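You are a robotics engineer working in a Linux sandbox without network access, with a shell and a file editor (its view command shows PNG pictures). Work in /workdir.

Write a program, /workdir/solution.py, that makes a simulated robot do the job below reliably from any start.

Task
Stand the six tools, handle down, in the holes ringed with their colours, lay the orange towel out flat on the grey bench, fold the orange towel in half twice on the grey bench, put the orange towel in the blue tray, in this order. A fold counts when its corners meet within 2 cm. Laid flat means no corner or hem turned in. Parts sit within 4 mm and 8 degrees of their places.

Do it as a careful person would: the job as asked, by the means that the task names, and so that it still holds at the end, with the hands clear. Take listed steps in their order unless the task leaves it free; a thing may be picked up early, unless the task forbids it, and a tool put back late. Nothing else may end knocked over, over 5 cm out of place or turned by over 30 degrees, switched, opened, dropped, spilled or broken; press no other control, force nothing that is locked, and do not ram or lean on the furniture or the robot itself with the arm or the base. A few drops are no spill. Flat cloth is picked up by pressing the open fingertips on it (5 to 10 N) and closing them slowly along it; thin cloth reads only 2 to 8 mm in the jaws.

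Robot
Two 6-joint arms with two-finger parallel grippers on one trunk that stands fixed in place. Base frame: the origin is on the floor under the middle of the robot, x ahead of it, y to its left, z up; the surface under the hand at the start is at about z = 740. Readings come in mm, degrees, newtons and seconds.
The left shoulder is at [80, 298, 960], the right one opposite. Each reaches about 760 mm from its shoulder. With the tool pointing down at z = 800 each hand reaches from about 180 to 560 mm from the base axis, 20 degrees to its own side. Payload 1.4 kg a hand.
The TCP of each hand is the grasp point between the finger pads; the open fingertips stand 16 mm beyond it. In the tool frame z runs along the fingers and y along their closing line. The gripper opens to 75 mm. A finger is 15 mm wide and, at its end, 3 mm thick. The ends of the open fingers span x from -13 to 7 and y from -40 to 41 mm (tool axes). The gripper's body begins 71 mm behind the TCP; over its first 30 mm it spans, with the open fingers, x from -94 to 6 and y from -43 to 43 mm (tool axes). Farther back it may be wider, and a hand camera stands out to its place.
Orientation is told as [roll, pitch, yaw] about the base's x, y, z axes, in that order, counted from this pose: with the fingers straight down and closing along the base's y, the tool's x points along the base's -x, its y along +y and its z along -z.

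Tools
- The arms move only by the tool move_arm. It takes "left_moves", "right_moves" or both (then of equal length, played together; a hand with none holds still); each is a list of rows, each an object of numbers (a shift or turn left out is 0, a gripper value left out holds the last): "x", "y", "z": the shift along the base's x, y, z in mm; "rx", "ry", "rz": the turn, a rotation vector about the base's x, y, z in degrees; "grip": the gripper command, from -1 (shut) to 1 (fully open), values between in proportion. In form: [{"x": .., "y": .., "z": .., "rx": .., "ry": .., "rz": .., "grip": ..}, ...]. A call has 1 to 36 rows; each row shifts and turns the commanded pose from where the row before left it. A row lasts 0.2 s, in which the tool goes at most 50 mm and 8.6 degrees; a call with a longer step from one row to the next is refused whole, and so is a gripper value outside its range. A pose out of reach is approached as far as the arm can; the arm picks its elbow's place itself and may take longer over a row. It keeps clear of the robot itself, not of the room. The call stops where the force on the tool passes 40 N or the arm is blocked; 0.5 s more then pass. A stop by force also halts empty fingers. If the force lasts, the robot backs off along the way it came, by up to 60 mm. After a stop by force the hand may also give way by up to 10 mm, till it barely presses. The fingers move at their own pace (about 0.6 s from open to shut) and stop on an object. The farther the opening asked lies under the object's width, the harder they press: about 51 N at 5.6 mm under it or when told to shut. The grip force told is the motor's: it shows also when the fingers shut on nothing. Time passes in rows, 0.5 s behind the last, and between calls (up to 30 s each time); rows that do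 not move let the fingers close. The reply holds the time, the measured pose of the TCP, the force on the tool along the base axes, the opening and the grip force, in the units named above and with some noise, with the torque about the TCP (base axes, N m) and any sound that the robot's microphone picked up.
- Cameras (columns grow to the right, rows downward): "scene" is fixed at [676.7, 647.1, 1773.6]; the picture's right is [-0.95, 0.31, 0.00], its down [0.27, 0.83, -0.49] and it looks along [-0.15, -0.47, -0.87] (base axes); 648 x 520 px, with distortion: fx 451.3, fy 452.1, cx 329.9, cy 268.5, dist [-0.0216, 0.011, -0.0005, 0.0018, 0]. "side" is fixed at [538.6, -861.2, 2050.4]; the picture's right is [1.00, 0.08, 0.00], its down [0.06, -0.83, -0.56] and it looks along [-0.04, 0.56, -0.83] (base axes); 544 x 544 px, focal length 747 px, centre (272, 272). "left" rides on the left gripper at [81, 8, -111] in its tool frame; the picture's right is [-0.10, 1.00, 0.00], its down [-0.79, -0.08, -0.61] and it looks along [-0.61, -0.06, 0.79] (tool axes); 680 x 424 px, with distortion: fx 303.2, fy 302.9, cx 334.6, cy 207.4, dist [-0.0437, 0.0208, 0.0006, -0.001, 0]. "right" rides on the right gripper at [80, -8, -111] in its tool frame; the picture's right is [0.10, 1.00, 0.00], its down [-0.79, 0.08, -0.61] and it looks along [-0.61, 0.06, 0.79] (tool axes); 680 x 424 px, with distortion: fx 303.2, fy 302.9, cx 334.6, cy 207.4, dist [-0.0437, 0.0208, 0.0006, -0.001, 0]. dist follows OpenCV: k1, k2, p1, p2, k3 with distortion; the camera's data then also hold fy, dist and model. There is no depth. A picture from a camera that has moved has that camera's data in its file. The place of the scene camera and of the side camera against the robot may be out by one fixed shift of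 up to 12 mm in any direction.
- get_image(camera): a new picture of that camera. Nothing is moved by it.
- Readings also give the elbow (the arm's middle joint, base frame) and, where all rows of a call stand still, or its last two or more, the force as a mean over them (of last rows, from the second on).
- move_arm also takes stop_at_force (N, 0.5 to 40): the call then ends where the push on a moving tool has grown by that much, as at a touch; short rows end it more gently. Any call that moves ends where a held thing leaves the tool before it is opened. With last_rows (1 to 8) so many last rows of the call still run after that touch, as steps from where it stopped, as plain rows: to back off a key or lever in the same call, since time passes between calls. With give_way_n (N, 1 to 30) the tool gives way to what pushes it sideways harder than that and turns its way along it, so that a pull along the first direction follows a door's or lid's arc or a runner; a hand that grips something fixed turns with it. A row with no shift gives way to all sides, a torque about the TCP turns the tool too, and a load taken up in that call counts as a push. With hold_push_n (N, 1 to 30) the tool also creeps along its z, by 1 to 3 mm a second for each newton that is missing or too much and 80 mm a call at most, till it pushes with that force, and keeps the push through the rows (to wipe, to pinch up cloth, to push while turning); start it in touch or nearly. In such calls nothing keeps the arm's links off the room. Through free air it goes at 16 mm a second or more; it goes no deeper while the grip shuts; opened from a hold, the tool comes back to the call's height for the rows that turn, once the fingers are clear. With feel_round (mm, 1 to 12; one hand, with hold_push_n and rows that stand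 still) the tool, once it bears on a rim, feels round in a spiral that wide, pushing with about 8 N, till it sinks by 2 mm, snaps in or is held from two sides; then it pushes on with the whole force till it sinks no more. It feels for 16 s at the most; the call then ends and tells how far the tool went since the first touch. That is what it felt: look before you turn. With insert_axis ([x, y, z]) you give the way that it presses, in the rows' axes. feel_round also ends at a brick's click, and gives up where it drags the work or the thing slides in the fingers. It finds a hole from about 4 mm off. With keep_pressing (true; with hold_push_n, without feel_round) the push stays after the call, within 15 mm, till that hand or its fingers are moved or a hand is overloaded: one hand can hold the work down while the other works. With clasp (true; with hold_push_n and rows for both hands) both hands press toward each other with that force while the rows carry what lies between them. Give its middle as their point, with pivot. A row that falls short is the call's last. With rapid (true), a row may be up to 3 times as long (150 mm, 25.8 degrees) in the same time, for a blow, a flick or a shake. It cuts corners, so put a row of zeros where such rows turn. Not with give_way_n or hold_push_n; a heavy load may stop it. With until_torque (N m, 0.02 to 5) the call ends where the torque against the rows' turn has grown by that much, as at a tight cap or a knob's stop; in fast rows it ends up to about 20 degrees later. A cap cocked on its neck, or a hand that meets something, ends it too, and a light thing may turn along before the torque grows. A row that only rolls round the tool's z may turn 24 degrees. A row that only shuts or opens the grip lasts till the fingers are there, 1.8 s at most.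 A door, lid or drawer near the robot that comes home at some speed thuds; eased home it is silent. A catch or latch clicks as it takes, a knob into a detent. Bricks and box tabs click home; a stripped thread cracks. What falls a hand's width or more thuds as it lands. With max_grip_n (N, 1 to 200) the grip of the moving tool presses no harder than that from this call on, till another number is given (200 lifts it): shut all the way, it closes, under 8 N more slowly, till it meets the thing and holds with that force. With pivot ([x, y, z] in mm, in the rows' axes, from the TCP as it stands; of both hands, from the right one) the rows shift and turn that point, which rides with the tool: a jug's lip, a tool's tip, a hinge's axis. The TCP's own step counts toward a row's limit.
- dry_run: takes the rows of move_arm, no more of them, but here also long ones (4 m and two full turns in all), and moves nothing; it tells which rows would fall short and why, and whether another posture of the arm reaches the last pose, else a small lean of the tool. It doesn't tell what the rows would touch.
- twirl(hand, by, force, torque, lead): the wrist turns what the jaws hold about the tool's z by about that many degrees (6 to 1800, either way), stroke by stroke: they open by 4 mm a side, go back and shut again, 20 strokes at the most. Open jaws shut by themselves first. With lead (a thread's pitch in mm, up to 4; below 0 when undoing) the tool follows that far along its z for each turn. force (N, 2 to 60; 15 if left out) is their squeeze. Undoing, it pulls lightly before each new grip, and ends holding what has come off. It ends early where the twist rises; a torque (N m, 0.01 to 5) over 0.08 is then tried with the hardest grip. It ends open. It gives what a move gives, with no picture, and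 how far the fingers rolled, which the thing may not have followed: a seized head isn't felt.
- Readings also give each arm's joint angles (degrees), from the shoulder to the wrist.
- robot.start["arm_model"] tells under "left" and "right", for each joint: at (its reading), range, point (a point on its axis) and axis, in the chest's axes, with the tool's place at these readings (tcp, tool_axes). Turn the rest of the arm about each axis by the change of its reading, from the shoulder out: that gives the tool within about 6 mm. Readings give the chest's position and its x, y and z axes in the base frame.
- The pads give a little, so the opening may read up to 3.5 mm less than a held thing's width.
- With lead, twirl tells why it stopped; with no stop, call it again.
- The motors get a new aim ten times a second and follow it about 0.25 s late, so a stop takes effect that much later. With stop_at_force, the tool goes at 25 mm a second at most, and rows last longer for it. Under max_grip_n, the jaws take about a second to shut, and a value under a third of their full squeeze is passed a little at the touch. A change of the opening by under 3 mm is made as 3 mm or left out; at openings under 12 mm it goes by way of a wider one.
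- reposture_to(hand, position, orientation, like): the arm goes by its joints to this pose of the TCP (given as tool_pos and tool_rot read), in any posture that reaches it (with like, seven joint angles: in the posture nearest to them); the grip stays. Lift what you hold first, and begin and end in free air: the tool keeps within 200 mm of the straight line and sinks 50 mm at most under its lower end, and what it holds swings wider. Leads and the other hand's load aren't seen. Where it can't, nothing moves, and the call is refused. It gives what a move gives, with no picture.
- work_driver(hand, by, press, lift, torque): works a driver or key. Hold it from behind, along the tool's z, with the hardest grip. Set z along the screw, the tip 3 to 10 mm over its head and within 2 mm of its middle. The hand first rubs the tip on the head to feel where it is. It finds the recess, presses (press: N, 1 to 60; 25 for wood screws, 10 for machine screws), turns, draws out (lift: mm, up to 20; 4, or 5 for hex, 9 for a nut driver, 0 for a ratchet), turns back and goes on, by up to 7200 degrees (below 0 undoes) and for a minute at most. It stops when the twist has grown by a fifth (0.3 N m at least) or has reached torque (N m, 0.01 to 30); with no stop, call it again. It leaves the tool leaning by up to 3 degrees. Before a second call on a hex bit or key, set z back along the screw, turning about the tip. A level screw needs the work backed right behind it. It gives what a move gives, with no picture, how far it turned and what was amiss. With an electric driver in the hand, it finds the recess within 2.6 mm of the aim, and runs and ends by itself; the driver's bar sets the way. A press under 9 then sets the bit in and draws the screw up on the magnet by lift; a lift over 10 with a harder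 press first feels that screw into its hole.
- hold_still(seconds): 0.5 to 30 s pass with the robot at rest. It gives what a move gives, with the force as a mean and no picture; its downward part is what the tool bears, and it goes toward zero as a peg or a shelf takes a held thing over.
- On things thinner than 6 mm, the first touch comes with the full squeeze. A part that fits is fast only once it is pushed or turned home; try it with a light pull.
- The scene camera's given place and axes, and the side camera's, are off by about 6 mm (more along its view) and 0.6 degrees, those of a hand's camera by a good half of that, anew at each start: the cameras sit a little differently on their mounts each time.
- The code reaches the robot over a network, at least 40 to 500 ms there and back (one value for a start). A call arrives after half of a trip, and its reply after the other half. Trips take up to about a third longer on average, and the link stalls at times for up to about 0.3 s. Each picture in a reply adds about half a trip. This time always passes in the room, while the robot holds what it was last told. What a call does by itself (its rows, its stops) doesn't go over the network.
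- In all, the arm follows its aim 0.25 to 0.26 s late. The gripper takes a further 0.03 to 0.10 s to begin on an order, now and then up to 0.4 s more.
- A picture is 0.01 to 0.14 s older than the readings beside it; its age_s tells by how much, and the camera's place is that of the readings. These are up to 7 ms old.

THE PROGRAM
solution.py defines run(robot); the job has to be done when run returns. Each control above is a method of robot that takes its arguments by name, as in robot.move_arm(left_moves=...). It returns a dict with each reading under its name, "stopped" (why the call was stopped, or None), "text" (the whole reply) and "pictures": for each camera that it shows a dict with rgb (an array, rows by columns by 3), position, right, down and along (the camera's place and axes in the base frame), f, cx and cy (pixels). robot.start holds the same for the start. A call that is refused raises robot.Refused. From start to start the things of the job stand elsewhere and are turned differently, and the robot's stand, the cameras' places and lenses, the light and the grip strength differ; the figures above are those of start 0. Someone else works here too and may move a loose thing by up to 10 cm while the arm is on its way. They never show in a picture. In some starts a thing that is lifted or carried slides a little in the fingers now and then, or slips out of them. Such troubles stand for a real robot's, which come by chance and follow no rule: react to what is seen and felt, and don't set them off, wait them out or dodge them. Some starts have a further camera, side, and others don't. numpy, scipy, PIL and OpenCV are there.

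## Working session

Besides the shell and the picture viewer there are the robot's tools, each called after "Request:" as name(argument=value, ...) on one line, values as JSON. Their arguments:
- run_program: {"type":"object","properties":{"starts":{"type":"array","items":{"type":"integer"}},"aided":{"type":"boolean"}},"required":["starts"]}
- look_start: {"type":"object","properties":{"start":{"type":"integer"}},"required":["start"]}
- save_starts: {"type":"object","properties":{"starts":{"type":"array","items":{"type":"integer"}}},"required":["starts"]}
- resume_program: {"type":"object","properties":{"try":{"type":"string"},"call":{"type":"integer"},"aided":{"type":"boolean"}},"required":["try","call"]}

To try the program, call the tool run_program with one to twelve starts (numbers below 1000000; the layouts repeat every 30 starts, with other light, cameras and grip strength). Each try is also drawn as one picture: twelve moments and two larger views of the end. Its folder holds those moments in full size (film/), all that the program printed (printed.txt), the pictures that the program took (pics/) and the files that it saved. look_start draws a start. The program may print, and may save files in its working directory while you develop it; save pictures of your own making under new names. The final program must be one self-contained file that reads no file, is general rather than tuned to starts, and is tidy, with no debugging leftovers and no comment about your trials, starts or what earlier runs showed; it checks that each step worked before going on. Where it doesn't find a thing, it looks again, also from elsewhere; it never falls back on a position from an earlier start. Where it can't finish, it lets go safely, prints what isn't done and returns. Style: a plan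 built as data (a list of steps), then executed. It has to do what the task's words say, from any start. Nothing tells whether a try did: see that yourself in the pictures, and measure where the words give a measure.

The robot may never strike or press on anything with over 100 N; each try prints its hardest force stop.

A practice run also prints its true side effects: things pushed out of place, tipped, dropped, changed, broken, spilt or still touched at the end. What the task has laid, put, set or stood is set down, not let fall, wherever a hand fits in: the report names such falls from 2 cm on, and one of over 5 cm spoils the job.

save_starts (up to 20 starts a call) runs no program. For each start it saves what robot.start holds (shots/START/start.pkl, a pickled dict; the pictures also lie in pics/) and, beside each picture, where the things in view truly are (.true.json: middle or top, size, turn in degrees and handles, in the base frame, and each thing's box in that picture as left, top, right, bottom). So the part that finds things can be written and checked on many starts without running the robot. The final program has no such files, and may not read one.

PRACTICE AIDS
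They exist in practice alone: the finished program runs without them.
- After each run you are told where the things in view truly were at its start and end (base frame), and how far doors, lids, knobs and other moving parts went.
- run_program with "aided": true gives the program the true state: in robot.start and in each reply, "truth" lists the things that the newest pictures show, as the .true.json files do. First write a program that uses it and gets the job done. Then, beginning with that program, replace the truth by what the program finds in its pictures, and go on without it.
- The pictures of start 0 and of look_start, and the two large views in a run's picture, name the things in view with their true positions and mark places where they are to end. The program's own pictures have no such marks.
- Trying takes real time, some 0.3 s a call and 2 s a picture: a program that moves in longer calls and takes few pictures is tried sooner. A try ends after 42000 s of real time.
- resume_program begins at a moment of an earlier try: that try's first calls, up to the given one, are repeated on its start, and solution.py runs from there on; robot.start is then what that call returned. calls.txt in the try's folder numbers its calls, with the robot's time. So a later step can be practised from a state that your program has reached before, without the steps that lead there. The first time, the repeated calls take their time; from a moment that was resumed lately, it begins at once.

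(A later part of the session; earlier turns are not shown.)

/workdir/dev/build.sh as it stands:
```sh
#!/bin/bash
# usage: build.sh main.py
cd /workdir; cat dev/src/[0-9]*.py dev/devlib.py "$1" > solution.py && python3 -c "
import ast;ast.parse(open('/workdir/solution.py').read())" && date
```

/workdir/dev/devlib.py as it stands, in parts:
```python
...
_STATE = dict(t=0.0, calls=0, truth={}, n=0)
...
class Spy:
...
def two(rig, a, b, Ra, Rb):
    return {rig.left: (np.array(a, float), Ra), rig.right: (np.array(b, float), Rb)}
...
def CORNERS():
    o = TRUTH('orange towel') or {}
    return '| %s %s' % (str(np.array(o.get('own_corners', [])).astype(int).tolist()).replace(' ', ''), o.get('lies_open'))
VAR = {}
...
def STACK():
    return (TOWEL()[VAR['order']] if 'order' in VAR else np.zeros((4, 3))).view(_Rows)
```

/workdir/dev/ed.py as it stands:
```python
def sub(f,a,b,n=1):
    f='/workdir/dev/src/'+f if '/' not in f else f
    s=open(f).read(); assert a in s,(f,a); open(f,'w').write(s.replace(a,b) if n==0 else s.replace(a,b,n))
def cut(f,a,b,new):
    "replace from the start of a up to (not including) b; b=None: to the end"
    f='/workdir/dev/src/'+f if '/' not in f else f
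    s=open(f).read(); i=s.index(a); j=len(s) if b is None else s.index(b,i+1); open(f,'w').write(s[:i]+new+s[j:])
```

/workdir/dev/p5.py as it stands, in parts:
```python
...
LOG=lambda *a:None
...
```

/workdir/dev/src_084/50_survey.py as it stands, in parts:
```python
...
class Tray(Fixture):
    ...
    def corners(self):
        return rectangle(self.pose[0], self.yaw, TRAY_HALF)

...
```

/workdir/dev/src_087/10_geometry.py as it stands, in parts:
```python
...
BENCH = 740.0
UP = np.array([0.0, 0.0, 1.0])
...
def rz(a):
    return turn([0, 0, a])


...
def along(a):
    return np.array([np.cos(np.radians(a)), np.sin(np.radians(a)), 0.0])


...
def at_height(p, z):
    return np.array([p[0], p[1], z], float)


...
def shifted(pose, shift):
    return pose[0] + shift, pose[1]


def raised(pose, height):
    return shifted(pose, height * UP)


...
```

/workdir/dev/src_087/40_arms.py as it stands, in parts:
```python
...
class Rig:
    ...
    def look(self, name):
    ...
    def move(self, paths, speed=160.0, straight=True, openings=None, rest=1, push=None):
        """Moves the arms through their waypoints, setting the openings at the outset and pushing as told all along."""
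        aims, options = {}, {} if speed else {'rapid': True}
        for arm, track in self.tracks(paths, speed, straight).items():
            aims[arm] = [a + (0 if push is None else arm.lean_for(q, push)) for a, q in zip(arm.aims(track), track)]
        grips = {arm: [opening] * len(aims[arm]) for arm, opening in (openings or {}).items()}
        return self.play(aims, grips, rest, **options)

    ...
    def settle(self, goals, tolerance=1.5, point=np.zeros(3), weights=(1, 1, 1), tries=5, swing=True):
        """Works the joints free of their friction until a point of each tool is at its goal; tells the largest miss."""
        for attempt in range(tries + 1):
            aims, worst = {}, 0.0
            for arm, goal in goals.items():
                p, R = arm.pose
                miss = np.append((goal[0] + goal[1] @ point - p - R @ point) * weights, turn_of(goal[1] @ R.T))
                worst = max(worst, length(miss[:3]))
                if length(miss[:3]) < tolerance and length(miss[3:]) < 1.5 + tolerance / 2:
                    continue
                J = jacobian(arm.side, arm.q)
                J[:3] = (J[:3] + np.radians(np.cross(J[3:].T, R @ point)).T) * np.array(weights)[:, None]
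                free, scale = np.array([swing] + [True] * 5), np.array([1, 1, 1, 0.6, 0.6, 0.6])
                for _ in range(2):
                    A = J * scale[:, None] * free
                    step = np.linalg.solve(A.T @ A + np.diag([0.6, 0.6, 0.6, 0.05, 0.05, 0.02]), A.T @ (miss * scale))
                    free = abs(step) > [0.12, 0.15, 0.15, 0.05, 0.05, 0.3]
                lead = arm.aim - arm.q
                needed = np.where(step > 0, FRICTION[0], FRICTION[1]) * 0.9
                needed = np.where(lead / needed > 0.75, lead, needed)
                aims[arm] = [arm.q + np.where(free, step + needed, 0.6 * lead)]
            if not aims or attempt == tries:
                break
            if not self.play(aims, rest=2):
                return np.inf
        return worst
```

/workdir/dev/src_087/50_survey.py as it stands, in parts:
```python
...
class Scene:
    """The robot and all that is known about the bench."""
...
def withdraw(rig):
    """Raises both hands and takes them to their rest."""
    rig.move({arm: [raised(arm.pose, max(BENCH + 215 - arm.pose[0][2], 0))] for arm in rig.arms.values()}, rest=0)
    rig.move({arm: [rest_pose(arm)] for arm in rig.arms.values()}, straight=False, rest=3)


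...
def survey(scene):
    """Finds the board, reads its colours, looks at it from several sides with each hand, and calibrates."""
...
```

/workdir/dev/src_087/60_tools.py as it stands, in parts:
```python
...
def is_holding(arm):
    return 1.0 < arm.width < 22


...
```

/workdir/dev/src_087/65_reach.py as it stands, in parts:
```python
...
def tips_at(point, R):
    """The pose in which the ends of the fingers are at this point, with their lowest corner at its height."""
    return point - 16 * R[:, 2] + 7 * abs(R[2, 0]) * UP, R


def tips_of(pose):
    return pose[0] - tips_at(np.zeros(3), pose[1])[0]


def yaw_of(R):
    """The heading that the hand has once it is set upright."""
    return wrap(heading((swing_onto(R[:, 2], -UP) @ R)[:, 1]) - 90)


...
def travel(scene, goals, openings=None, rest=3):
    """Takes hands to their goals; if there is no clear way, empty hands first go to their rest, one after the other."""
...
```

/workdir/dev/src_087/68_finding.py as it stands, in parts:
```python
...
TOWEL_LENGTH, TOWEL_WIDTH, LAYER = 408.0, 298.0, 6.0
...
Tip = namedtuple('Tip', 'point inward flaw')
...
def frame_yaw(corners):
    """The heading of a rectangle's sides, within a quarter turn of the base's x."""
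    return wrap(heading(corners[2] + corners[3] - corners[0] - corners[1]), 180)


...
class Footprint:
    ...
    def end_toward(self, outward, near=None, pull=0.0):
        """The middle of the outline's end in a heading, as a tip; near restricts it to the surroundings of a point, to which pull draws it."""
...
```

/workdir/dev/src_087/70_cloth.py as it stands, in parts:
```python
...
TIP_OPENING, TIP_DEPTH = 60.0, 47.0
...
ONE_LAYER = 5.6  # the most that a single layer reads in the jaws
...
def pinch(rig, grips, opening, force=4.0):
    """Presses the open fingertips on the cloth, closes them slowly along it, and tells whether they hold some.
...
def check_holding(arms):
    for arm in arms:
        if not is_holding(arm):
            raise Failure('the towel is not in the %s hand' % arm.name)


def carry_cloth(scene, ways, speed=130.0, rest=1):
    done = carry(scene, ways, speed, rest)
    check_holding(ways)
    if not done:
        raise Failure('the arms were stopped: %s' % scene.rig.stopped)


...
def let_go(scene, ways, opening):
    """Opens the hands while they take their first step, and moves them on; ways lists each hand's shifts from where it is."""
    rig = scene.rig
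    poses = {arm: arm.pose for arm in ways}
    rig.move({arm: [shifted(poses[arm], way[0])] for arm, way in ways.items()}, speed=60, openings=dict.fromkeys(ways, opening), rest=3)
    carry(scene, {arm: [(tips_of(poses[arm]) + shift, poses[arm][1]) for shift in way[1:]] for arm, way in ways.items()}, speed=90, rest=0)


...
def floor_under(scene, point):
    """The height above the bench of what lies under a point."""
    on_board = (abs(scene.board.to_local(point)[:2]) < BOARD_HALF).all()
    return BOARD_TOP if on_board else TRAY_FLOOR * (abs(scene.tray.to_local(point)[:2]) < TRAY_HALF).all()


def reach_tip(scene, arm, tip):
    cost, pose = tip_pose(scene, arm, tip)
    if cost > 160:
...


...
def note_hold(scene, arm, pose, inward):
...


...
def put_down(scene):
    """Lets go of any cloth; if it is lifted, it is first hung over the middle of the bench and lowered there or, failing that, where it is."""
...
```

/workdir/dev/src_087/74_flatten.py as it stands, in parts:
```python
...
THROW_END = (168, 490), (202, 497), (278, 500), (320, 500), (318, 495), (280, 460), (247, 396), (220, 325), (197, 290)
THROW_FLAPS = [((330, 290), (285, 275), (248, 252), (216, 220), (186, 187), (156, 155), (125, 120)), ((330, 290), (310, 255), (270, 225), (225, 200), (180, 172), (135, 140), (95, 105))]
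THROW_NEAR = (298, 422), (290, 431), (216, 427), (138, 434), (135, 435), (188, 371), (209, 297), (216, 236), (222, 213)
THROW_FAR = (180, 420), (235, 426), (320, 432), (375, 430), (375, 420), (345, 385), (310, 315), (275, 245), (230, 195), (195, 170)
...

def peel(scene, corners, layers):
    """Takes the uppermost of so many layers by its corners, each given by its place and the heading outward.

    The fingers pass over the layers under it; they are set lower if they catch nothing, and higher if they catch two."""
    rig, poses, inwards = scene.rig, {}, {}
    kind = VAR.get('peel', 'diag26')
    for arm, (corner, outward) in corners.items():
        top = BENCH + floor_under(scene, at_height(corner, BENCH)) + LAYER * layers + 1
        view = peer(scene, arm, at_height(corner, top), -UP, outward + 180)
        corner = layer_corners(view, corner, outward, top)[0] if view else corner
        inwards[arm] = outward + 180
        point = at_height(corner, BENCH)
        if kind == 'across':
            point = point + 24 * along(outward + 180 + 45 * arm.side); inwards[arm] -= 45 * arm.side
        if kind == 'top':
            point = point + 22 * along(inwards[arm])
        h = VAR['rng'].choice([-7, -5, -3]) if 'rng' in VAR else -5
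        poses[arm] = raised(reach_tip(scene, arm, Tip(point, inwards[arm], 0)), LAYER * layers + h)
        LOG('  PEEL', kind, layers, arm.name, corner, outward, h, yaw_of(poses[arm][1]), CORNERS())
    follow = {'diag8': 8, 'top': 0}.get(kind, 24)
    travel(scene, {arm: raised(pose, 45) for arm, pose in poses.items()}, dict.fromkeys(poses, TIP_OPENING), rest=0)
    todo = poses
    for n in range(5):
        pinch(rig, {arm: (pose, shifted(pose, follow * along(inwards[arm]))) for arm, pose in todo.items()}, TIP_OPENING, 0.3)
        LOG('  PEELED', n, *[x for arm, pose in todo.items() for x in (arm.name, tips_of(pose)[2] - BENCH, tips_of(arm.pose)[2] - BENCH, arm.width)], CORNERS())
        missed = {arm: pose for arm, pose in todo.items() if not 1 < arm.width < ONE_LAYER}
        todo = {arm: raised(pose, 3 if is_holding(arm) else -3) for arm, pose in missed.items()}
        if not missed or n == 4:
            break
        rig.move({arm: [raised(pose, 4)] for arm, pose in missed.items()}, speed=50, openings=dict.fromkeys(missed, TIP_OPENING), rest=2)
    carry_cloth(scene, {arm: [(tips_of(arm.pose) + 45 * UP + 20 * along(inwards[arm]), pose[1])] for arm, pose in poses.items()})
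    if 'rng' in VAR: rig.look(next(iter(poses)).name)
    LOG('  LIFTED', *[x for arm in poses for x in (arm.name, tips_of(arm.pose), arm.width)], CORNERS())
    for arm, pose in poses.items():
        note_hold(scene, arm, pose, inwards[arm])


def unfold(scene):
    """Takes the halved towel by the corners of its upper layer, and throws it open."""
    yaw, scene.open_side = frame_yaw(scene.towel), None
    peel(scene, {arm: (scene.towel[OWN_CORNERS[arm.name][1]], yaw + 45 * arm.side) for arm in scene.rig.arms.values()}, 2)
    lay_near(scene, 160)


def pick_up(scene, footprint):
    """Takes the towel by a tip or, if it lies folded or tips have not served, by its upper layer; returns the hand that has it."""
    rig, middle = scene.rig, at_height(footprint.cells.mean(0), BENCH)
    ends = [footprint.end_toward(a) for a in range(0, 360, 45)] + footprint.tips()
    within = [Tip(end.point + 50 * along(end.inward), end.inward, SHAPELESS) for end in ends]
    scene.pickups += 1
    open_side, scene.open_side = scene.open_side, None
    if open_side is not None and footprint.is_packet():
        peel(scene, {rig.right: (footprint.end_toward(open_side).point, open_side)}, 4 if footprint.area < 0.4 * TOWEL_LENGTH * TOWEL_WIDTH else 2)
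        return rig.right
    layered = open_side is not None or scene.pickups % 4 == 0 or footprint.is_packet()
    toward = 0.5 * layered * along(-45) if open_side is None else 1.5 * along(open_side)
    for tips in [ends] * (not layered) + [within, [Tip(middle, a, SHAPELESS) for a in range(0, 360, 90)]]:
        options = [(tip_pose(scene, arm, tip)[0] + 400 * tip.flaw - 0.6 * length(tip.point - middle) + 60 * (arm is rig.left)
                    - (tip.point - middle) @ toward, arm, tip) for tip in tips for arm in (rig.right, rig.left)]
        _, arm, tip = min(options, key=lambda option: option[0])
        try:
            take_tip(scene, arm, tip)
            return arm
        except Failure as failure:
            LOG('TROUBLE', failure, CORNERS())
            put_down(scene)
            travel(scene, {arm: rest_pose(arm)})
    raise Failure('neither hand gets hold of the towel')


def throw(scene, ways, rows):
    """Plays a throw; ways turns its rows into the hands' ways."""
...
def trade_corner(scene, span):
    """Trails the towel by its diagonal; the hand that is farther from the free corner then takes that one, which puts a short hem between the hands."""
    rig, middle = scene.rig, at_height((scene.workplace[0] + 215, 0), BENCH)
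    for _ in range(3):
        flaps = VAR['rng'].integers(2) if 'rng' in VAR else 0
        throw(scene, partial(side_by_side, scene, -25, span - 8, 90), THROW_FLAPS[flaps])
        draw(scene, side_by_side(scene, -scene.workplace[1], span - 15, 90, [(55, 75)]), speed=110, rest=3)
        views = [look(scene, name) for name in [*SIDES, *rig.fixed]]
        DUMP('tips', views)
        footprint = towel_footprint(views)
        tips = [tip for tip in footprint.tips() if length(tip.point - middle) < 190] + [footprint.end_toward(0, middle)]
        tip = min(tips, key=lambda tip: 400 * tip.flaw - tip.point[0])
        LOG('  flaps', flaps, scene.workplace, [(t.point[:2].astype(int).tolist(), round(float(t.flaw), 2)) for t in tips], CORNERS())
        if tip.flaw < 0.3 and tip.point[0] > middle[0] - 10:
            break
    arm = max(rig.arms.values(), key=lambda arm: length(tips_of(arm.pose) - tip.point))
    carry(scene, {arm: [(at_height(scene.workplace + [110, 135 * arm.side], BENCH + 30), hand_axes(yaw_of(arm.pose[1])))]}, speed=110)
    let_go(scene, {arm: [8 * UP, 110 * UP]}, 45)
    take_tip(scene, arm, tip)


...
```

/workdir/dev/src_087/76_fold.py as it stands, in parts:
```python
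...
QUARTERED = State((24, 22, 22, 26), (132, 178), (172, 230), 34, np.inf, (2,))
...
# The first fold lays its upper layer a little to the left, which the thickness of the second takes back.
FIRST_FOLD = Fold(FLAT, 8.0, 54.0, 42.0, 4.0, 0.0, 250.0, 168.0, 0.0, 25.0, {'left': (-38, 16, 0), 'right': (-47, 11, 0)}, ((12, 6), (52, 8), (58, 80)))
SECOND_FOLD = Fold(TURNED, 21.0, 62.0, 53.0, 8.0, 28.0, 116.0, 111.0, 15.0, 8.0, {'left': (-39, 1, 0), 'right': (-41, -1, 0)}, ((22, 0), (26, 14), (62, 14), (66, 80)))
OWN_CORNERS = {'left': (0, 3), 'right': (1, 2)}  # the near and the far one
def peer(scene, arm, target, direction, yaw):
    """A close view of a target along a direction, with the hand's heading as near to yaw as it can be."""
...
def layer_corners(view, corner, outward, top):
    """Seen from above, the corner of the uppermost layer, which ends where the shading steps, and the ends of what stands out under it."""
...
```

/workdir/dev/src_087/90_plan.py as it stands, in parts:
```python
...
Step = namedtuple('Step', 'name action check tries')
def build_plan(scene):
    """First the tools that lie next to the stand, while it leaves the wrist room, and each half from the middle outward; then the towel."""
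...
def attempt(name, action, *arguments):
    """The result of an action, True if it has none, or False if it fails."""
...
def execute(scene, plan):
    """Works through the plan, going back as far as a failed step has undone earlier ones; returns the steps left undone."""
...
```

```bash
cd /workdir/dev; cat > /tmp/e.py <<'EOF'
from ed import *
cut('74_flatten.py', 'def peel(', 'def unfold(', '''def peel(scene, corners, layers):
    """Pinches the uppermost of so many layers by its corners, each given by its place and the heading outward; returns where the hands saw them.

    The fingers pass over the layers under it; they are set lower if they catch nothing, and higher if they catch two."""
    rig, tips = scene.rig, {}
    for arm, (corner, outward) in corners.items():
        top = BENCH + floor_under(scene, at_height(corner, BENCH)) + LAYER * layers + 1
        view = peer(scene, arm, at_height(corner, top), -UP, outward + 180)
        tips[arm] = Tip(at_height(layer_corners(view, corner, outward, top)[0] if view else corner, BENCH), outward + 180, 0)
    poses = {arm: raised(reach_tip(scene, arm, tip), LAYER * layers - 3.5) for arm, tip in tips.items()}
    for arm, pose in poses.items():
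        note_hold(scene, arm, pose, tips[arm].inward)
        LOG('  PEEL', layers, arm.name, tips[arm].point, tips[arm].inward, yaw_of(pose[1]), CORNERS())
    travel(scene, {arm: raised(pose, 45) for arm, pose in poses.items()}, dict.fromkeys(poses, TIP_OPENING), rest=0)
    for n in range(3):
        if n:
            rig.move({arm: [raised(pose, 4)] for arm, pose in poses.items()}, speed=50, openings=dict.fromkeys(poses, TIP_OPENING), rest=2)
        pinch(rig, {arm: (pose, shifted(pose, 8 * along(tips[arm].inward))) for arm, pose in poses.items()}, TIP_OPENING, 0.3)
        LOG('  PEELED', n, *[x for arm, pose in poses.items() for x in (arm.name, tips_of(pose)[2] - BENCH, tips_of(arm.pose)[2] - BENCH, arm.width)], CORNERS())
        poses = {arm: raised(pose, 3 if is_holding(arm) else -3) for arm, pose in poses.items() if not 1 < arm.width < ONE_LAYER}
        if not poses:
            break
    return tips


def lift_tips(scene, tips):
    carry_cloth(scene, {arm: [(tips_of(arm.pose) + 45 * UP + 20 * along(tip.inward), arm.pose[1])] for arm, tip in tips.items()})


''')
sub('74_flatten.py', "    peel(scene, {arm: (scene.towel[OWN_CORNERS[arm.name][1]], yaw + 45 * arm.side) for arm in scene.rig.arms.values()}, 2)\n",
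 "    lift_tips(scene, peel(scene, {arm: (scene.towel[OWN_CORNERS[arm.name][1]], yaw + 45 * arm.side) for arm in scene.rig.arms.values()}, 2))\n")
sub('74_flatten.py', "        peel(scene, {rig.right: (footprint.end_toward(open_side).point, open_side)}, 4 if footprint.area < 0.4 * TOWEL_LENGTH * TOWEL_WIDTH else 2)\n",
 "        lift_tips(scene, peel(scene, {rig.right: (footprint.end_toward(open_side).point, open_side)}, 4 if footprint.area < 0.4 * TOWEL_LENGTH * TOWEL_WIDTH else 2))\n")
cut('74_flatten.py', 'THROW_FLAPS =', 'THROW_NEAR =', "THROW_FLAPS = (330, 290), (285, 275), (248, 252), (216, 220), (186, 187), (156, 155), (125, 120)\n")
sub('74_flatten.py', """    for _ in range(3):
        flaps = VAR['rng'].integers(2) if 'rng' in VAR else 0
        throw(scene, partial(side_by_side, scene, -25, span - 8, 90), THROW_FLAPS[flaps])
""", """    for _ in range(2):
        throw(scene, partial(side_by_side, scene, -25, span - 8, 90), THROW_FLAPS)
""")
sub('74_flatten.py', "LOG('  flaps', flaps,", "LOG('  flaps', 0,")
sub('74_flatten.py', "tip.point[0] > middle[0] - 10", "tip.point[0] > middle[0] - 35")
sub('76_fold.py', "((12, 6), (52, 8), (58, 80)))", "((12, 3), (56, -2), (62, 80)))")
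EOF
PYTHONPATH=. python3 /tmp/e.py; cat src/40_arms.py
```

```text
# ---------------------------------------------------------------- arms

FULL_OPENING = 75.0
FINGERTIPS = np.array([[5.8, -39.0, 13.5], [5.8, 39.0, 13.5]])
# How far the command must lead each joint before it moves, upward and downward in angle.
FRICTION = np.array([[0.3, 1.5, 0.85, 1.3, 1.1, 0.85], [-0.3, -1.45, -1.35, -1.3, -1.1, -0.85]])
GEAR_PLAY = np.array([0.25, 0.0, 0.0, 0.0, 0.1, 0.1])
STIFFNESS = np.array([80.0, 80.0, 80.0, 10.0, 10.0, 10.0])  # N m for one radian
JOINT_RANGE = np.array([[-170, -80, 19, -87, -87, -117], [170, 115, 172, 87, 87, 117]])
WRIST_LEAD = np.array([0.0, 0.0, 0.0, 0.6, 0.6, 0.6])  # rows by which the slow wrist is led
# Spread of an arm's errors: six joint offsets, the camera's shift and turn, the wrist's sag.
ARM_ERROR_SPREAD = np.array([1.0, 1.0, 1.2, 2.0, 2.0, 2.0, 3.5, 3.5, 3.5, 0.35, 0.35, 0.35, 0.4])

# Cuts through a finger: tool z, the x of its slanting edge, its thickness.
FINGER_CUTS = ((16, -7, 3), (-10, -29, 9), (-32, -49, 15), (-42, -65, 19), (-55, -95, 24), (-70, -97, 27))


def box_corners(low, high):
    return np.array([[x, y, z] for x in (low[0], high[0]) for y in (low[1], high[1]) for z in (low[2], high[2])], float)


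def gripper_parts(opening):
    """Convex parts of the hand, each by its corners in the tool's frame."""
    parts = [box_corners((-94, -43, -101), (6, 43, -71)), box_corners((-80, -35, -200), (-8, 35, -101)), box_corners((72, -20, -134), (96, 20, -109))]
    for side in (-1, 1):
        cuts = [[(x, side * (opening / 2 + y), z) for x in (7, edge) for y in (0, thickness)] for z, edge, thickness in FINGER_CUTS]
        parts += [np.array(a + b, float) for a, b in zip(cuts, cuts[1:])]
    return parts


@lru_cache(maxsize=None)
def gripper_points(opening, count=5):
    """Points all over the hand, in the tool's frame."""
    pairs = [(a, b) for part in gripper_parts(opening) for k, a in enumerate(part) for b in part[k + 1:]]
    return np.unique(np.round([a + s * (b - a) for a, b in pairs for s in np.linspace(0, 1, count)]), axis=0)


def body_of(side, pose, opening):
    """Centres and radii of balls that cover the hand and its arm."""
    q = inverse(side, *pose)
    (shoulder, elbow, pitch, wrist), _ = arm_chain(side, q)
    crook = elbow + rz(q[0]) @ ry(q[1] + q[2]) @ [-60, 0, 0]
    motor = wrist + rz(q[0]) @ ry(q[1:4].sum()) @ [-66, 0, 0]
    links = [(shoulder + elbow) / 2, elbow, *np.linspace(crook, pitch, 5), wrist, motor]
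    hand = pose[0] + gripper_points(5 * round(opening / 5), 3) @ pose[1].T
    return np.vstack([links, hand]), np.append([35, 45, 40, 36, 36, 38, 50, 42, 46], np.zeros(len(hand)))


class Arm:
    """One arm: what it reads, what it was told, and its calibration."""

    def __init__(self, name, start):
        self.name, self.side = name, SIDES[name]
        self.errors = np.zeros(len(ARM_ERROR_SPREAD))
        self.q, self.way = None, np.zeros(6)
        self.read(start)
        self.aim = self.q.copy()
        p, R = forward(self.side, self.q)
        C, axes = camera_pose(start['pictures'][name])
        self.given_mount = R.T @ (C - p), R.T @ axes

    def read(self, reply):
        R = Rotation.from_euler('xyz', reply[self.name + '_tool_rot'], degrees=True).as_matrix() @ hand_axes(0)
        self.note(inverse(self.side, np.array(reply[self.name + '_tool_pos']), R))
        self.width, self.posture = reply[self.name + '_gripper_width'], list(reply[self.name + '_joint angles'])
        self.force = np.array(reply.get(self.name + '_mean force', reply[self.name + '_ft_force']))

    def read_picture(self, picture):
        C, axes = camera_pose(picture)
        R = axes @ self.given_mount[1].T
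        self.note(inverse(self.side, C - R @ self.given_mount[0], R))

    def note(self, q):
        if self.q is not None:
            self.way = np.clip(self.way + (q - self.q) / np.maximum(GEAR_PLAY, 0.2), -1, 1)
        self.q = q

    def true_joints(self, q, way=0.0, errors=None):
        errors = self.errors if errors is None else errors
        reach = UPPER_ARM * np.sin(np.radians(q[1])) + FOREARM * np.sin(np.radians(q[1] + q[2] - ELBOW_BEND))
        sag = np.array([0, 0.0013 * (reach - 300), 0, (0.9 + errors[12]) * np.sin(np.radians(q[1:4].sum())), 0, 0])
        return q + errors[:6] + sag - GEAR_PLAY * way

    def joints_for(self, pose):
        q = inverse(self.side, *pose)
        return 2 * q - self.true_joints(q)

    def slack(self, pose):
        q = self.joints_for(pose)
        return slack(q) if q[2] > ELBOW_BEND + 3 else q[2] - 24 - length(forward(self.side, self.true_joints(q))[0] - pose[0]) / 3

    @property
    def pose(self):
        return forward(self.side, self.true_joints(self.q, self.way))

    def mount(self, errors=None):
        return nudged(self.given_mount, (self.errors if errors is None else errors)[6:12])

    def camera(self, pose=None, errors=None):
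        (p, R), (C, axes) = pose or self.pose, self.mount(errors)
        return p + R @ C, R @ axes

    def tool_for(self, camera):
        C, axes = self.mount()
        R = camera[1] @ axes.T
        return camera[0] - R @ C, R

    def hide_gripper(self, view):
        """Marks the fingers and the gripper's body as not to be read in this hand's picture."""
        half = self.width / 2
        parts = [[(x, y, z) for x, z in ((9, -69), (-90, -69), (9, -90)) for y in (-60, 60)]]
        for s in (-1, 1):
            parts.append([(x, s * (half + y), z) for x, z, thick in ((8, 17, 4), (-5, 17, 4), (8, -8, 7), (-22, -8, 7)) for y in (-0.5, thick)])
            parts.append([(x, s * (half + y), z) for x, z, thick in ((8, -8, 7), (-22, -8, 7), (9, -50, 19), (9, -70, 21), (-72, -70, 21))
                          for y in (-0.5, thick)])
        for part in parts:
            hull = cv2.convexHull(np.round(view.project(part, self.mount())).astype(np.int32))
            cv2.fillConvexPoly(view.free, hull, 0)
        view.free = cv2.erode(view.free, np.ones((3, 3)))

    def lean_for(self, q, force):
        """How far the command must lie beyond the joints for the tool to push with this force."""
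        return np.degrees(np.degrees(jacobian(self.side, q)[:3].T @ force / 1000) / STIFFNESS)

    def aims(self, track):
        """Commands, one for each row, that take the joints along a track in spite of their friction."""
        where, lead, out = self.q.copy(), np.clip(self.aim - self.q, FRICTION[1], FRICTION[0]), []
        for k, q in enumerate(track):
            step = q - where
            moves = abs(step) > 0.12
            lead = np.where(moves, np.where(step > 0, FRICTION[0], FRICTION[1]), lead)
            where = np.where(moves, q, where)
            out.append(where + lead + WRIST_LEAD * (track[min(k + 1, len(track) - 1)] - q))
        return out


def pose_between(a, b, share):
    return a[0] + share * (b[0] - a[0]), turn(share * turn_of(b[1] @ a[1].T)) @ a[1]


class Rig:
    """Both arms and all cameras."""

    def __init__(self, robot):
        self.robot = robot
        self.arms = {name: Arm(name, robot.start) for name in SIDES}
        self.left, self.right = self.arms['left'], self.arms['right']
        self.fixed = {name: camera_pose(p) for name, p in robot.start['pictures'].items() if name not in SIDES}
        self.stopped, self.time = None, 0.0

    def other(self, arm):
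        return self.right if arm is self.left else self.left

    def look(self, name):
        picture = self.robot.get_image(camera=name)['pictures'][name]
        if name in self.fixed:
            return View(name, picture, self.fixed[name])
        arm = self.arms[name]
        arm.read_picture(picture)
        view = View(name, picture, arm.camera())
        view.joints = arm.q, arm.way
        arm.hide_gripper(view)
        return view

    def play(self, aims, grips=None, rest=0, **options):
        """Sends joint commands, a list for each arm, as rows; grips lists an opening (mm) or None for each of them.

        Commands that the robot finds out of reach are left out."""
        grips, count = grips or {}, len(next(iter(aims.values())))
        aims = {arm: np.clip(track, *JOINT_RANGE) for arm, track in aims.items()}
        rows, owners = {arm: [] for arm in aims}, []
        last = {arm: forward(arm.side, arm.aim) for arm in aims}
        for k in range(count):
            poses = {arm: forward(arm.side, aims[arm][k]) for arm in aims}
            steps = {arm: np.append(poses[arm][0] - last[arm][0], turn_of(poses[arm][1] @ last[arm][1].T)) for arm in aims}
            parts = 1 + int(max(max(length(s[:3]) / 49, length(s[3:]) / 8.5) for s in steps.values()) / (3 if options.get('rapid') else 1))
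            for arm in aims:
                row = dict(zip(('x', 'y', 'z', 'rx', 'ry', 'rz'), (steps[arm] / parts).tolist()))
                if arm in grips and grips[arm][k] is not None:
                    row['grip'] = float(np.clip(2 * grips[arm][k] / FULL_OPENING - 1, -1, 1))
                rows[arm] += [row] * parts
            last, owners = poses, owners + [k] * parts
        for first in range(0, len(owners) + rest, 36):
            try:
                reply = self.robot.move_arm(**{arm.name + '_moves': (rows[arm] + [{}] * rest)[first:first + 36] for arm in aims}, **options)
            except self.robot.Refused as refusal:
                raise Failure('a move was refused: %s' % refusal)
            self.take(reply)
            short = [int(number) for key in reply if 'out of reach' in key for number in re.findall(r'\d+', str(reply[key]))[:1]]
            if self.stopped or short:
                break
        stopped = self.stopped
        for arm in aims:
            arm.aim = np.clip(arm.q, *JOINT_RANGE) if stopped or short else aims[arm][-1]
            if short and not stopped or arm.posture[3] < ELBOW_BEND:
                self.restate(arm)
        self.stopped = stopped
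        if short and not stopped:
            k = owners[min(first + min(short), len(owners)) - 1] + 2
            if k < count:
                return self.play({arm: aims[arm][k:] for arm in aims}, {arm: grips[arm][k:] for arm in grips}, rest, **options)
        return not self.stopped

    def take(self, reply):
        self.stopped, self.time = reply['stopped'], reply['t']
        for arm in self.arms.values():
            arm.read(reply)

    def restate(self, arm):
        """Rows only tell changes; this gives an arm's command anew as a whole, with the elbow bent the usual way."""
        p, R = forward(arm.side, arm.aim)
        angles = Rotation.from_matrix(R @ hand_axes(0).T).as_euler('xyz', degrees=True)
        like = np.array(arm.posture)
        like[[1, 3, 4]] = arm.aim[1:4]
        try:
            self.take(self.robot.reposture_to(hand=arm.name, position=p.tolist(), orientation=angles.tolist(), like=like.tolist()))
        except self.robot.Refused as refusal:
            print('The %s arm keeps its command: %s' % (arm.name, refusal))
            LOG('TROUBLE refused', refusal)

    def tracks(self, paths, speed, straight=True):
        """Joint tracks, row by row, through the waypoints of each arm; all arms pass their waypoints together, with no speed given one in each row."""
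        poses = {arm: [arm.pose, *path] for arm, path in paths.items()}
        joints = {arm: np.array([arm.joints_for(pose) for pose in poses[arm]]) for arm in paths}
        rows = np.max([[1 + int(max(length(b[0] - a[0]) / (0.2 * speed), length(turn_of(b[1] @ a[1].T)) / 6.5, abs(step).max() / 7)) if speed else 1
                        for a, b, step in zip(poses[arm], poses[arm][1:], np.diff(joints[arm], axis=0))] for arm in paths], axis=0)
        legs = [(k, (row + 1) / count) for k, count in enumerate(rows) for row in range(count)]
        return {arm: [arm.joints_for(pose_between(poses[arm][k], poses[arm][k + 1], s)) if straight else q[k] + s * (q[k + 1] - q[k]) for k, s in legs]
                for arm, q in joints.items()}

    def move(self, paths, speed=160.0, straight=True, openings=None, rest=1, push=None):
        """Moves the arms through their waypoints, setting the openings at the outset and pushing as told all along."""
        aims, options = {}, {} if speed else {'rapid': True}
        for arm, track in self.tracks(paths, speed, straight).items():
            aims[arm] = [a + (0 if push is None else arm.lean_for(q, push)) for a, q in zip(arm.aims(track), track)]
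        grips = {arm: [opening] * len(aims[arm]) for arm, opening in (openings or {}).items()}
        return self.play(aims, grips, rest, **options)

    def grip(self, arms, openings, rest=0, **options):
        """Takes the fingers through a list of openings, one for each row, with the arms at rest."""
        return self.play({arm: [arm.aim] * len(openings) for arm in arms}, {arm: openings for arm in arms}, rest, **options)

    def settle(self, goals, tolerance=1.5, point=np.zeros(3), weights=(1, 1, 1), tries=5, swing=True):
        """Works the joints free of their friction until a point of each tool is at its goal; tells the largest miss."""
        for attempt in range(tries + 1):
            aims, worst = {}, 0.0
            for arm, goal in goals.items():
                p, R = arm.pose
                miss = np.append((goal[0] + goal[1] @ point - p - R @ point) * weights, turn_of(goal[1] @ R.T))
                worst = max(worst, length(miss[:3]))
                if length(miss[:3]) < tolerance and length(miss[3:]) < 1.5 + tolerance / 2:
                    continue
                J = jacobian(arm.side, arm.q)
                J[:3] = (J[:3] + np.radians(np.cross(J[3:].T, R @ point)).T) * np.array(weights)[:, None]
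                free, scale = np.array([swing] + [True] * 5), np.array([1, 1, 1, 0.6, 0.6, 0.6])
                for _ in range(2):
                    A = J * scale[:, None] * free
                    step = np.linalg.solve(A.T @ A + np.diag([0.6, 0.6, 0.6, 0.05, 0.05, 0.02]), A.T @ (miss * scale))
                    free = abs(step) > [0.12, 0.15, 0.15, 0.05, 0.05, 0.3]
                lead = arm.aim - arm.q
                needed = np.where(step > 0, FRICTION[0], FRICTION[1]) * 0.9
                needed = np.where(lead / needed > 0.75, lead, needed)
                aims[arm] = [arm.q + np.where(free, step + needed, 0.6 * lead)]
            if not aims or attempt == tries:
                break
            if not self.play(aims, rest=2):
                return np.inf
        return worst
```

```bash
cd /workdir; for s in 241:510:525 251:395:410 242:260:272 245:92:106; do IFS=: read a b c <<< "$s"; echo "== $a"; sed -n "${b},${c}p" runs/087_start$a/log.txt | cut -c1-330; done
```

```text
== 241
1301.2 #531   LIFTED right [ 477.  -160.5  785.1] 3.8 | [[480,-192,749],[485,-155,790],[455,-187,801],[473,-205,747]] 0.27
1301.2 #531    travel 70 0 139.96 157.96
1303.6 #532    carry {'r': '13/0/13/131 -18/7/16/158 -50/15/19/175 -50/24/11/185 -50/40/14/192'}
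1309.9 #533    carry {'r': '-49/44/13/192 -50/48/14/192'}
1313.0 #534   hang 74.8 2.5 | [[521,-110,962],[431,-139,1233],[426,-62,838],[444,-129,743]] 0.14
1313.0 #534    carry {'r': '-50/55/29/193 -50/64/34/191 -50/64/17/182 -50/64/22/184 -50/55/32/189 -50/39/24/187 -50/24/15/182 -50/15/12/181'}
1316.0 #535   thrown 3.0 9 [179.6 -46.4 281.3] | [[334,-101,775],[456,-122,1025],[517,2,743],[554,-36,745]] 0.3
1316.0 #535    carry {'r': '-49/7/19/191 -50/0/23/139'}
1319.3 #536    travel 70 0 134.86 152.86
1325.1 #540   trail [ 302.6 -250.3  931.3] [634. -90. 740.] -138.0 0.8 368.18 | [[341,-47,745],[308,-247,931],[520,1,743],[557,-38,745]] 0.44
1325.1 #540 TROUBLE the left hand cannot get at the towel | [[341,-47,745],[308,-247,931],[520,1,743],[557,-38,745]] 0.44 
1325.1 #540    travel 70 0 139.96 157.96
1332.6 #541    carry {'r': '-49/0/9/191 -49/16/12/192 -49/32/20/192 -49/40/10/180 -49/24/9/174 -49/15/22/173 -49/0/13/141 -49/0/32/67'}
1344.5 #544    carry {'r': '-49/0/10/139'}
1346.8 #545    travel 70 0 119.72 137.72
1353.3 #550    tray rs [ 497.6 -408.9] 1.07 [168. 296. 232. 312.] 0.99
== 251
 890.9 #402    carry {'l': '0/0/45/34', 'r': '0/0/39/82'}
 893.3 #407   flaps 0 [272.  -28.2] [([444, -168], 0.02), ([404, 150], 0.22), ([430, -92], 0.8)] | [[401,139,743],[380,172,757],[431,-181,743],[348,-230,799]] 0.4
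 893.3 #407    carry {'l': '0/1/28/90 0/8/18/142 0/24/23/165 0/40/10/156', 'r': '0/1/23/98 0/8/15/152 0/24/20/172 0/40/24/168'}
 901.2 #408   hang 4.0 4.3 | [[603,96,882],[637,151,960],[638,-245,893],[627,-277,1040]] 0.26
 901.2 #408    carry {'l': '0/32/11/152 0/24/23/160 0/15/22/158 0/0/6/138 0/0/22/110 0/0/33/82', 'r': '0/32/23/165 0/24/21/170 0/15/19/169 0/7/19/141 0/0/19/110 0/0/31/75'}
 903.9 #409   thrown 2.7 7 [ 98.4 171.6 104.5] [  94.3 -218.1  104.1] | [[382,96,743],[385,141,754],[437,-213,743],[384,-276,825]] 0.26
 903.9 #409    carry {'l': '0/0/45/34', 'r': '0/0/39/82'}
 906.2 #414   flaps 1 [272.  -28.2] [([440, -164], 0.12), ([410, 140], 0.21), ([424, -82], 0.8)] | [[408,132,743],[383,158,755],[427,-185,743],[350,-228,800]] 0.38
 906.2 #414    carry {'l': '0/0/43/61'}
 912.3 #416    carry {'l': '0/0/22/120'}
 914.5 #417 TROUBLE the left hand cannot get at the towel | [[406,126,743],[393,156,743],[445,-193,743],[350,-234,807]] 0.44 
 914.5 #417    travel 70 0 101.44 119.44
 918.1 #418    carry {'r': '0/0/17/134 0/16/14/186 0/32/12/184 0/56/31/188 0/40/26/182 0/24/19/166 0/15/26/152 0/7/27/65'}
 930.1 #421    carry {'r': '0/16/23/153'}
 932.1 #422    travel 70 0 113.92 131.92
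 937.5 #427    tray rs [ 592.8 -356. ] 0.73 [168. 296. 192. 328.] 0.96
== 242
 502.1 #253    carry {'r': '71/13/12/70 42/11/13/94 14/11/18/136 -12/12/13/168 -39/15/12/174 -39/32/19/191 -39/40/8/192'}
 510.9 #255    carry {'r': '-39/48/7/192'}
 513.3 #256   hang 74.9 9.8 | [[402,-49,1102],[416,-44,1119],[428,-60,1146],[395,-54,1094]] 0.13
 513.3 #256    carry {'r': '-39/56/22/193 -39/64/30/190 -39/64/10/179 -39/64/16/182 -39/56/28/187 -39/40/17/186 -39/24/8/181 -39/24/20/189'}
 516.4 #257   thrown 3.1 9 [173.8 -45.1 292.5] | [[404,-35,902],[422,-36,913],[434,-45,940],[397,-49,891]] 0.11
 516.4 #257    carry {'r': '-39/12/18/193 -39/0/17/113'}
 519.2 #258    travel 70 0 142.36 160.36
 524.3 #262   trail [ 270.2 -196.9  932. ] [ 150. -344.  740.] -115.96 0.8 189.92 | [[235,-175,789],[250,-170,802],[263,-177,827],[242,-190,776]] 0.11
 524.3 #262 TROUBLE the left hand cannot get at the towel | [[235,-175,789],[250,-170,802],[263,-177,827],[242,-190,776]] 0.11 
 524.3 #262    travel 70 0 139.95 157.95
 529.6 #263    carry {'r': '-39/8/12/186 -39/16/6/192 -39/32/14/191 -39/48/25/190 -39/32/20/185 -39/15/15/170 -39/7/22/157 -39/0/25/67'}
 539.8 #266    carry {'r': '-40/9/22/158'}
 541.6 #267    travel 70 0 108.58 126.58
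== 245
 240.5 #105   hem [378.  96. 740.] [ 294. -146.  740.] 256.16 [69.3 33.4] 0.8 0.06 3.2 85788.0
 240.5 #105   hem [378.  96. 740.] [ 300. -142.  740.] 250.46 [68.3 34.1] 0.8 0.8 3.2 85788.0
 240.5 #105    travel 70 0 34.32 52.32
 252.3 #107   tip left [392. 122. 740.] -70.78 0.21 seen [406. 128. 740.] -88.66 0.13 | [[394,131,747],[291,-135,749],[597,-206,747],[594,44,796]] 0.69
 258.8 #110   low [0.3 0.9 1.7] [-0.4  0.   1.3]
 262.4 #111   shut [-6.5  5.9 -7.5] [-2.3  2.7  1.8] 1.6 | [[386,131,743],[291,-135,749],[597,-206,747],[594,43,796]] 0.7
 262.4 #111    carry {'l': '51/22/29/58'}
 264.1 #112 TROUBLE missed | [[384,132,744],[291,-135,749],[597,-206,747],[594,43,796]] 0.7
 264.1 #112    travel 70 0 34.15 52.15
 266.8 #114   tip left [406. 128. 740.] -88.66 0.13 seen [392. 128. 740.] -76.33 0.2 | [[384,132,744],[291,-135,749],[597,-206,747],[594,43,796]] 0.7
 266.8 #114 TROUBLE the left hand cannot get at the towel | [[384,132,744],[291,-135,749],[597,-206,747],[594,43,796]] 0.7 
 266.8 #114    travel 70 0 34.66 52.66
 274.8 #119    tray rs [ 398.8 -386.7] -0.94 [  0. 296. 264. 296.] 0.95
 274.8 #119 workplace [245.  -56.3] 120.74 -190.18 moved [ 26.1 -63.8   4.4] ([400.0, -382.0, 755.0], -90.0)
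 274.8 #119   slab [[344, 116], [287, -142], [602, -212], [641, 99]] [323. 265. 298. 315.] 0.73 lack [ 6.3  7.   1.  33.3] creased 12564.0 | [[384,132,744],[291,-135,749],[597,-206,747],[594,43,796]] 0.7
```

```bash
cd /workdir/dev; cat > t16.py <<'EOF'
MAIN_VAR = {}
TIME_LIMIT = 1300.0
PATIENCE = (0, 1), (70, 70)
WAYS = {'skim': [(0, 0)], 'low': [(-3, 22), (0, 0)], 'mid': [(-10, 25), (-45, 45), (0, 0)]}
RELS = {'iron': ((12, 2), (45, -3), (50, 60)), 'up': ((3, 6), (10, 60))}
def relay(scene, corners, layers, shifts, kind, rel, ahead):
    rig = scene.rig
    LOG('RELAY', layers, len(corners), kind, rel, ahead, *[s[:2] for s in shifts.values()], STACK())
    tips = peel(scene, corners, layers)
    LOG('RPINCH', *[x for arm, t in tips.items() for x in (t.point[:2], tips_of(arm.pose), arm.width)], STACK())
    check_holding(tips)
    height = LAYER * layers + 10
    ends = {arm: tip.point + 25 * along(tip.inward) + shifts[arm] + height * UP for arm, tip in tips.items()}
    carry_cloth(scene, {arm: [(at_height(tips_of(arm.pose), end[2]), arm.pose[1])] + [(end + s * along(ahead) + z * UP, arm.pose[1]) for s, z in WAYS[kind]] for arm, end in ends.items()}, 60, rest=3)
    rig.settle({arm: tips_at(end, arm.pose[1]) for arm, end in ends.items()}, 2.0, 16 * UP, (1, 1, 0.3), tries=3)
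    LOG('RDOWN', *[x for arm in ends for x in (tips_of(arm.pose) - ends[arm], arm.width, arm.force)], STACK())
    let_go(scene, {arm: [-s * along(tip.inward) + z * UP for s, z in RELS[rel]] for arm, tip in tips.items()}, 50)
    rig.look('right')
    LOG('RDONE', STACK())
def run(robot):
    robot = Spy(robot)
    scene = Scene(robot); rig = scene.rig
    survey(scene)
    r = np.random.default_rng(int(abs(robot.start['left_tool_pos'][0] * 10 + robot.start['right_tool_pos'][1] * 1000)))
    plan = [s._replace(tries=3) for s in build_plan(scene)[6:11]]
    def do(steps):
        left = execute(scene, [Step('', lambda s: None, None, 1)] + steps)
        LOG('LEFT', [s.name for s in left])
        return not left
    while _STATE['t'] < 800:
        if not do(plan[:2]): continue
        for n in range(4 if _STATE['t'] < 750 else 1):
            ahead = frame_yaw(scene.towel); S = np.array(STACK()); R = rz(ahead)
            hands, kind = [(2, 'low'), (2, 'mid'), (1, 'low'), (1, 'skim')][int(r.integers(4))]
            b = [10, 19, 8, 14][n]
            targets = {rig.left: at_height(S[0] + R @ [0, b - 5, 0] - S[1], 0), rig.right: at_height(S[2] + R @ [0, b, 0] - S[3], 0)}
            arms = [rig.right] if hands == 1 else [rig.left, rig.right]
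            if not attempt('relay', relay, scene, {a: (S[1 if a is rig.left else 3][:2], ahead + 45 * a.side) for a in arms}, 2, {a: targets[a] for a in arms}, kind, str(r.choice(list(RELS))), ahead):
                put_down(scene)
        views = attempt('look', inspect, scene)
        if not views or not attempt('check', lies_halved, scene, views): continue
        if not do(plan[2:4]): continue
        for n in range(4):
            ahead = frame_yaw(scene.towel); S = np.array(STACK())
            shift = float(r.choice([6, 16, 28])) * along(ahead)
            if not attempt('relay', relay, scene, {rig.right: (S[2][:2], ahead - 45)}, 4, {rig.right: shift}, str(r.choice(['skim', 'low', 'mid'])), str(r.choice(list(RELS))), ahead):
                put_down(scene)
            S = np.array(STACK())
            attempt('gap', corner_gap, scene, rig.right, S[:, :2].mean(0), ahead - 45, BENCH, 4)
        views = attempt('look', inspect, scene)
        if views and attempt('check', lies_as, QUARTERED, scene, views) and _STATE['t'] < 1200:
            do([plan[4]._replace(tries=1)])
        break
    withdraw(rig)
EOF
cd /workdir; dev/build.sh dev/t16.py; cat dev/g2.py | head -60
```

```text
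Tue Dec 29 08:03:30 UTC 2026
# offline dry run with a drawn world
exec(open('/workdir/dev/f1.py').read().split("if __name__")[0])
CHECKPOINT=ORDER=lambda *a:None
PATIENCE=(0,1),(70,70)
def dry(s,verbose):
    global LOG
    sc,d=scene_of(s); fake(sc); rig=sc.rig; tr=d['blue tray']; W=dict(tray=Tray((*tr.get('centre',tr.get('top'))[:2],tr['yaw']+90)))
    for a in rig.arms.values(): a.q=a.joints_for(rest_pose(a)); a.aim=a.q.copy()
    A=np.array(d['orange towel']['own_corners'][2][:2]); c=np.array(d['orange towel']['centre'][:2])
    W['towel']=np.array([A,A+130*along(85)[:2],c+[0,110],c+[-90,20],c+[-50,-70],A+130*along(172)[:2]]);W['h']=6
    pics=rig.robot.start['pictures']
    def look_(n):
        v=View(n,dict(pics[n]),rig.fixed[n] if n in rig.fixed else rig.arms[n].camera()); im=np.full_like(v.rgb,100)
        g=v.on_level(np.stack(np.meshgrid(np.arange(im.shape[1]),np.arange(im.shape[0])),-1)+.5,BENCH); g1=v.on_level(np.stack(np.meshgrid(np.arange(im.shape[1]),np.arange(im.shape[0])),-1)+.5,BENCH+30)
        plan=Plan((0,-700),(1000,600),1.0)
        for poly,h,col in ((W['tray'].corners,30,(30,70,130)),(W['towel'],W['h'],(170,85,35))):
            m=plan.fill(poly)
            for k in (0,.5,1): im[plan.read(m,g+(g1-g)*k*h/30)>.5]=col
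        v.rgb=im
        if n in rig.arms: rig.arms[n].hide_gripper(v)
        return v
    rig.look=look_
    G=globals(); saved={}
    def hook(name,after=None,before=None):
        f=saved[name]=G[name]
        def g(*a,**k):
            before and before(); r=f(*a,**k); after and after(); return r
        G[name]=g
    o=lambda *p:sc.workplace+np.array(p,float)
    def tr_(): h=o(25,-170);u=along(40)[:2];v=along(130)[:2];e=h+350*u; W['towel']=np.array([e,e-70*u+70*v,h+60*u+50*v,h+60*u-50*v,e-70*u-70*v])
    def st(t,h=6): return lambda:W.update(towel=t(),h=h)
    hook('trail',before=tr_); hook('shift_tray',after=lambda:W.update(tray=Tray(sc.tray.place)))
    hook('trade_corner',before=st(lambda:np.array([o(20,200),o(20,-200),o(240,-85),o(180,-25),o(200,57)])-[0,sc.workplace[1]]))
    hook('lay_near',after=st(lambda:rectangle(o(203,-12),2,(162,145))))
    hook('lay_far',after=st(lambda:rectangle(o(193,-13),-4,(190,148)))); hook('smooth',after=st(lambda:rectangle(o(203,3),2,(204,148))))
    def apex(): W['towel']=rectangle(o(150,2),1,(60,149)) if W['h']==6 else rectangle(o(150,0),-2,(58,102))
    hook('take_hem',after=apex)
    hook('fold_over',after=lambda:W.update(towel=rectangle(o(106,-4),-2,(102,154)),h=12) if W['h']==6 else W.update(towel=rectangle(o(133,0),-2,(77,102)),h=22))
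    hook('turn_towel',after=st(lambda:rectangle(o(160,0),-2,(154,102)),12))
    hook('put_in_tray',after=st(lambda:rectangle(sc.tray.pose[0],0,(102,77)),22))
    saved['stretch']=G['stretch']; G['stretch']=lambda scene:(saved['stretch'](scene),450)[1]
    saved['TOWEL']=G['TOWEL']; G['TOWEL']=lambda:np.array([[900,900,0.]]*4)
    lines=[]; LOG=lambda *a:lines.append(' '.join(str(round(float(x),2) if isinstance(x,(float,np.floating)) else x) for x in a))
    t=time.time(); VAR.update(until=1,rng=np.random.default_rng(0))
    try:
        left=execute(sc,[Step('', lambda s: None, None, 1)] + [s._replace(tries=1) for s in build_plan(sc)[6:8]])
        for kind in ('diag8','across'):
            VAR['peel']=kind
            W.update(towel=rectangle(o(106,-4),-2,(102,154)),h=12); sc.open_side=-45
            lay_flat(sc)
            W.update(towel=rectangle(o(133,0),-2,(77,102)),h=22); sc.open_side=-45
            lay_flat(sc)
        W.update(towel=rectangle(sc.tray.pose[0],0,(102,77)),h=22); sc.open_side=-135
        lay_flat(sc)
    finally:
        G.update(saved)
        if verbose: print('\n'.join(l[:330] for l in lines))
    import re
    worst=[(int(m[2]),int(m[3]),k) for k,l in enumerate(lines) if 'carry' in l or 'stages' in l for m in re.findall(r'(-?\d+)/(-?\d+)/(-?\d+)/(-?\d+)',l)]
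    print(s,'left',[x.name for x in left][:1],[l[:80] for l in lines if 'TROUBLE' in l],'slack',min(worst),'room',min(w[1:] for w in worst),'travel',min((float(l.split()[-1]),k) for k,l in enumerate(lines) if 'travel' in l),round(time.time()-t))
```

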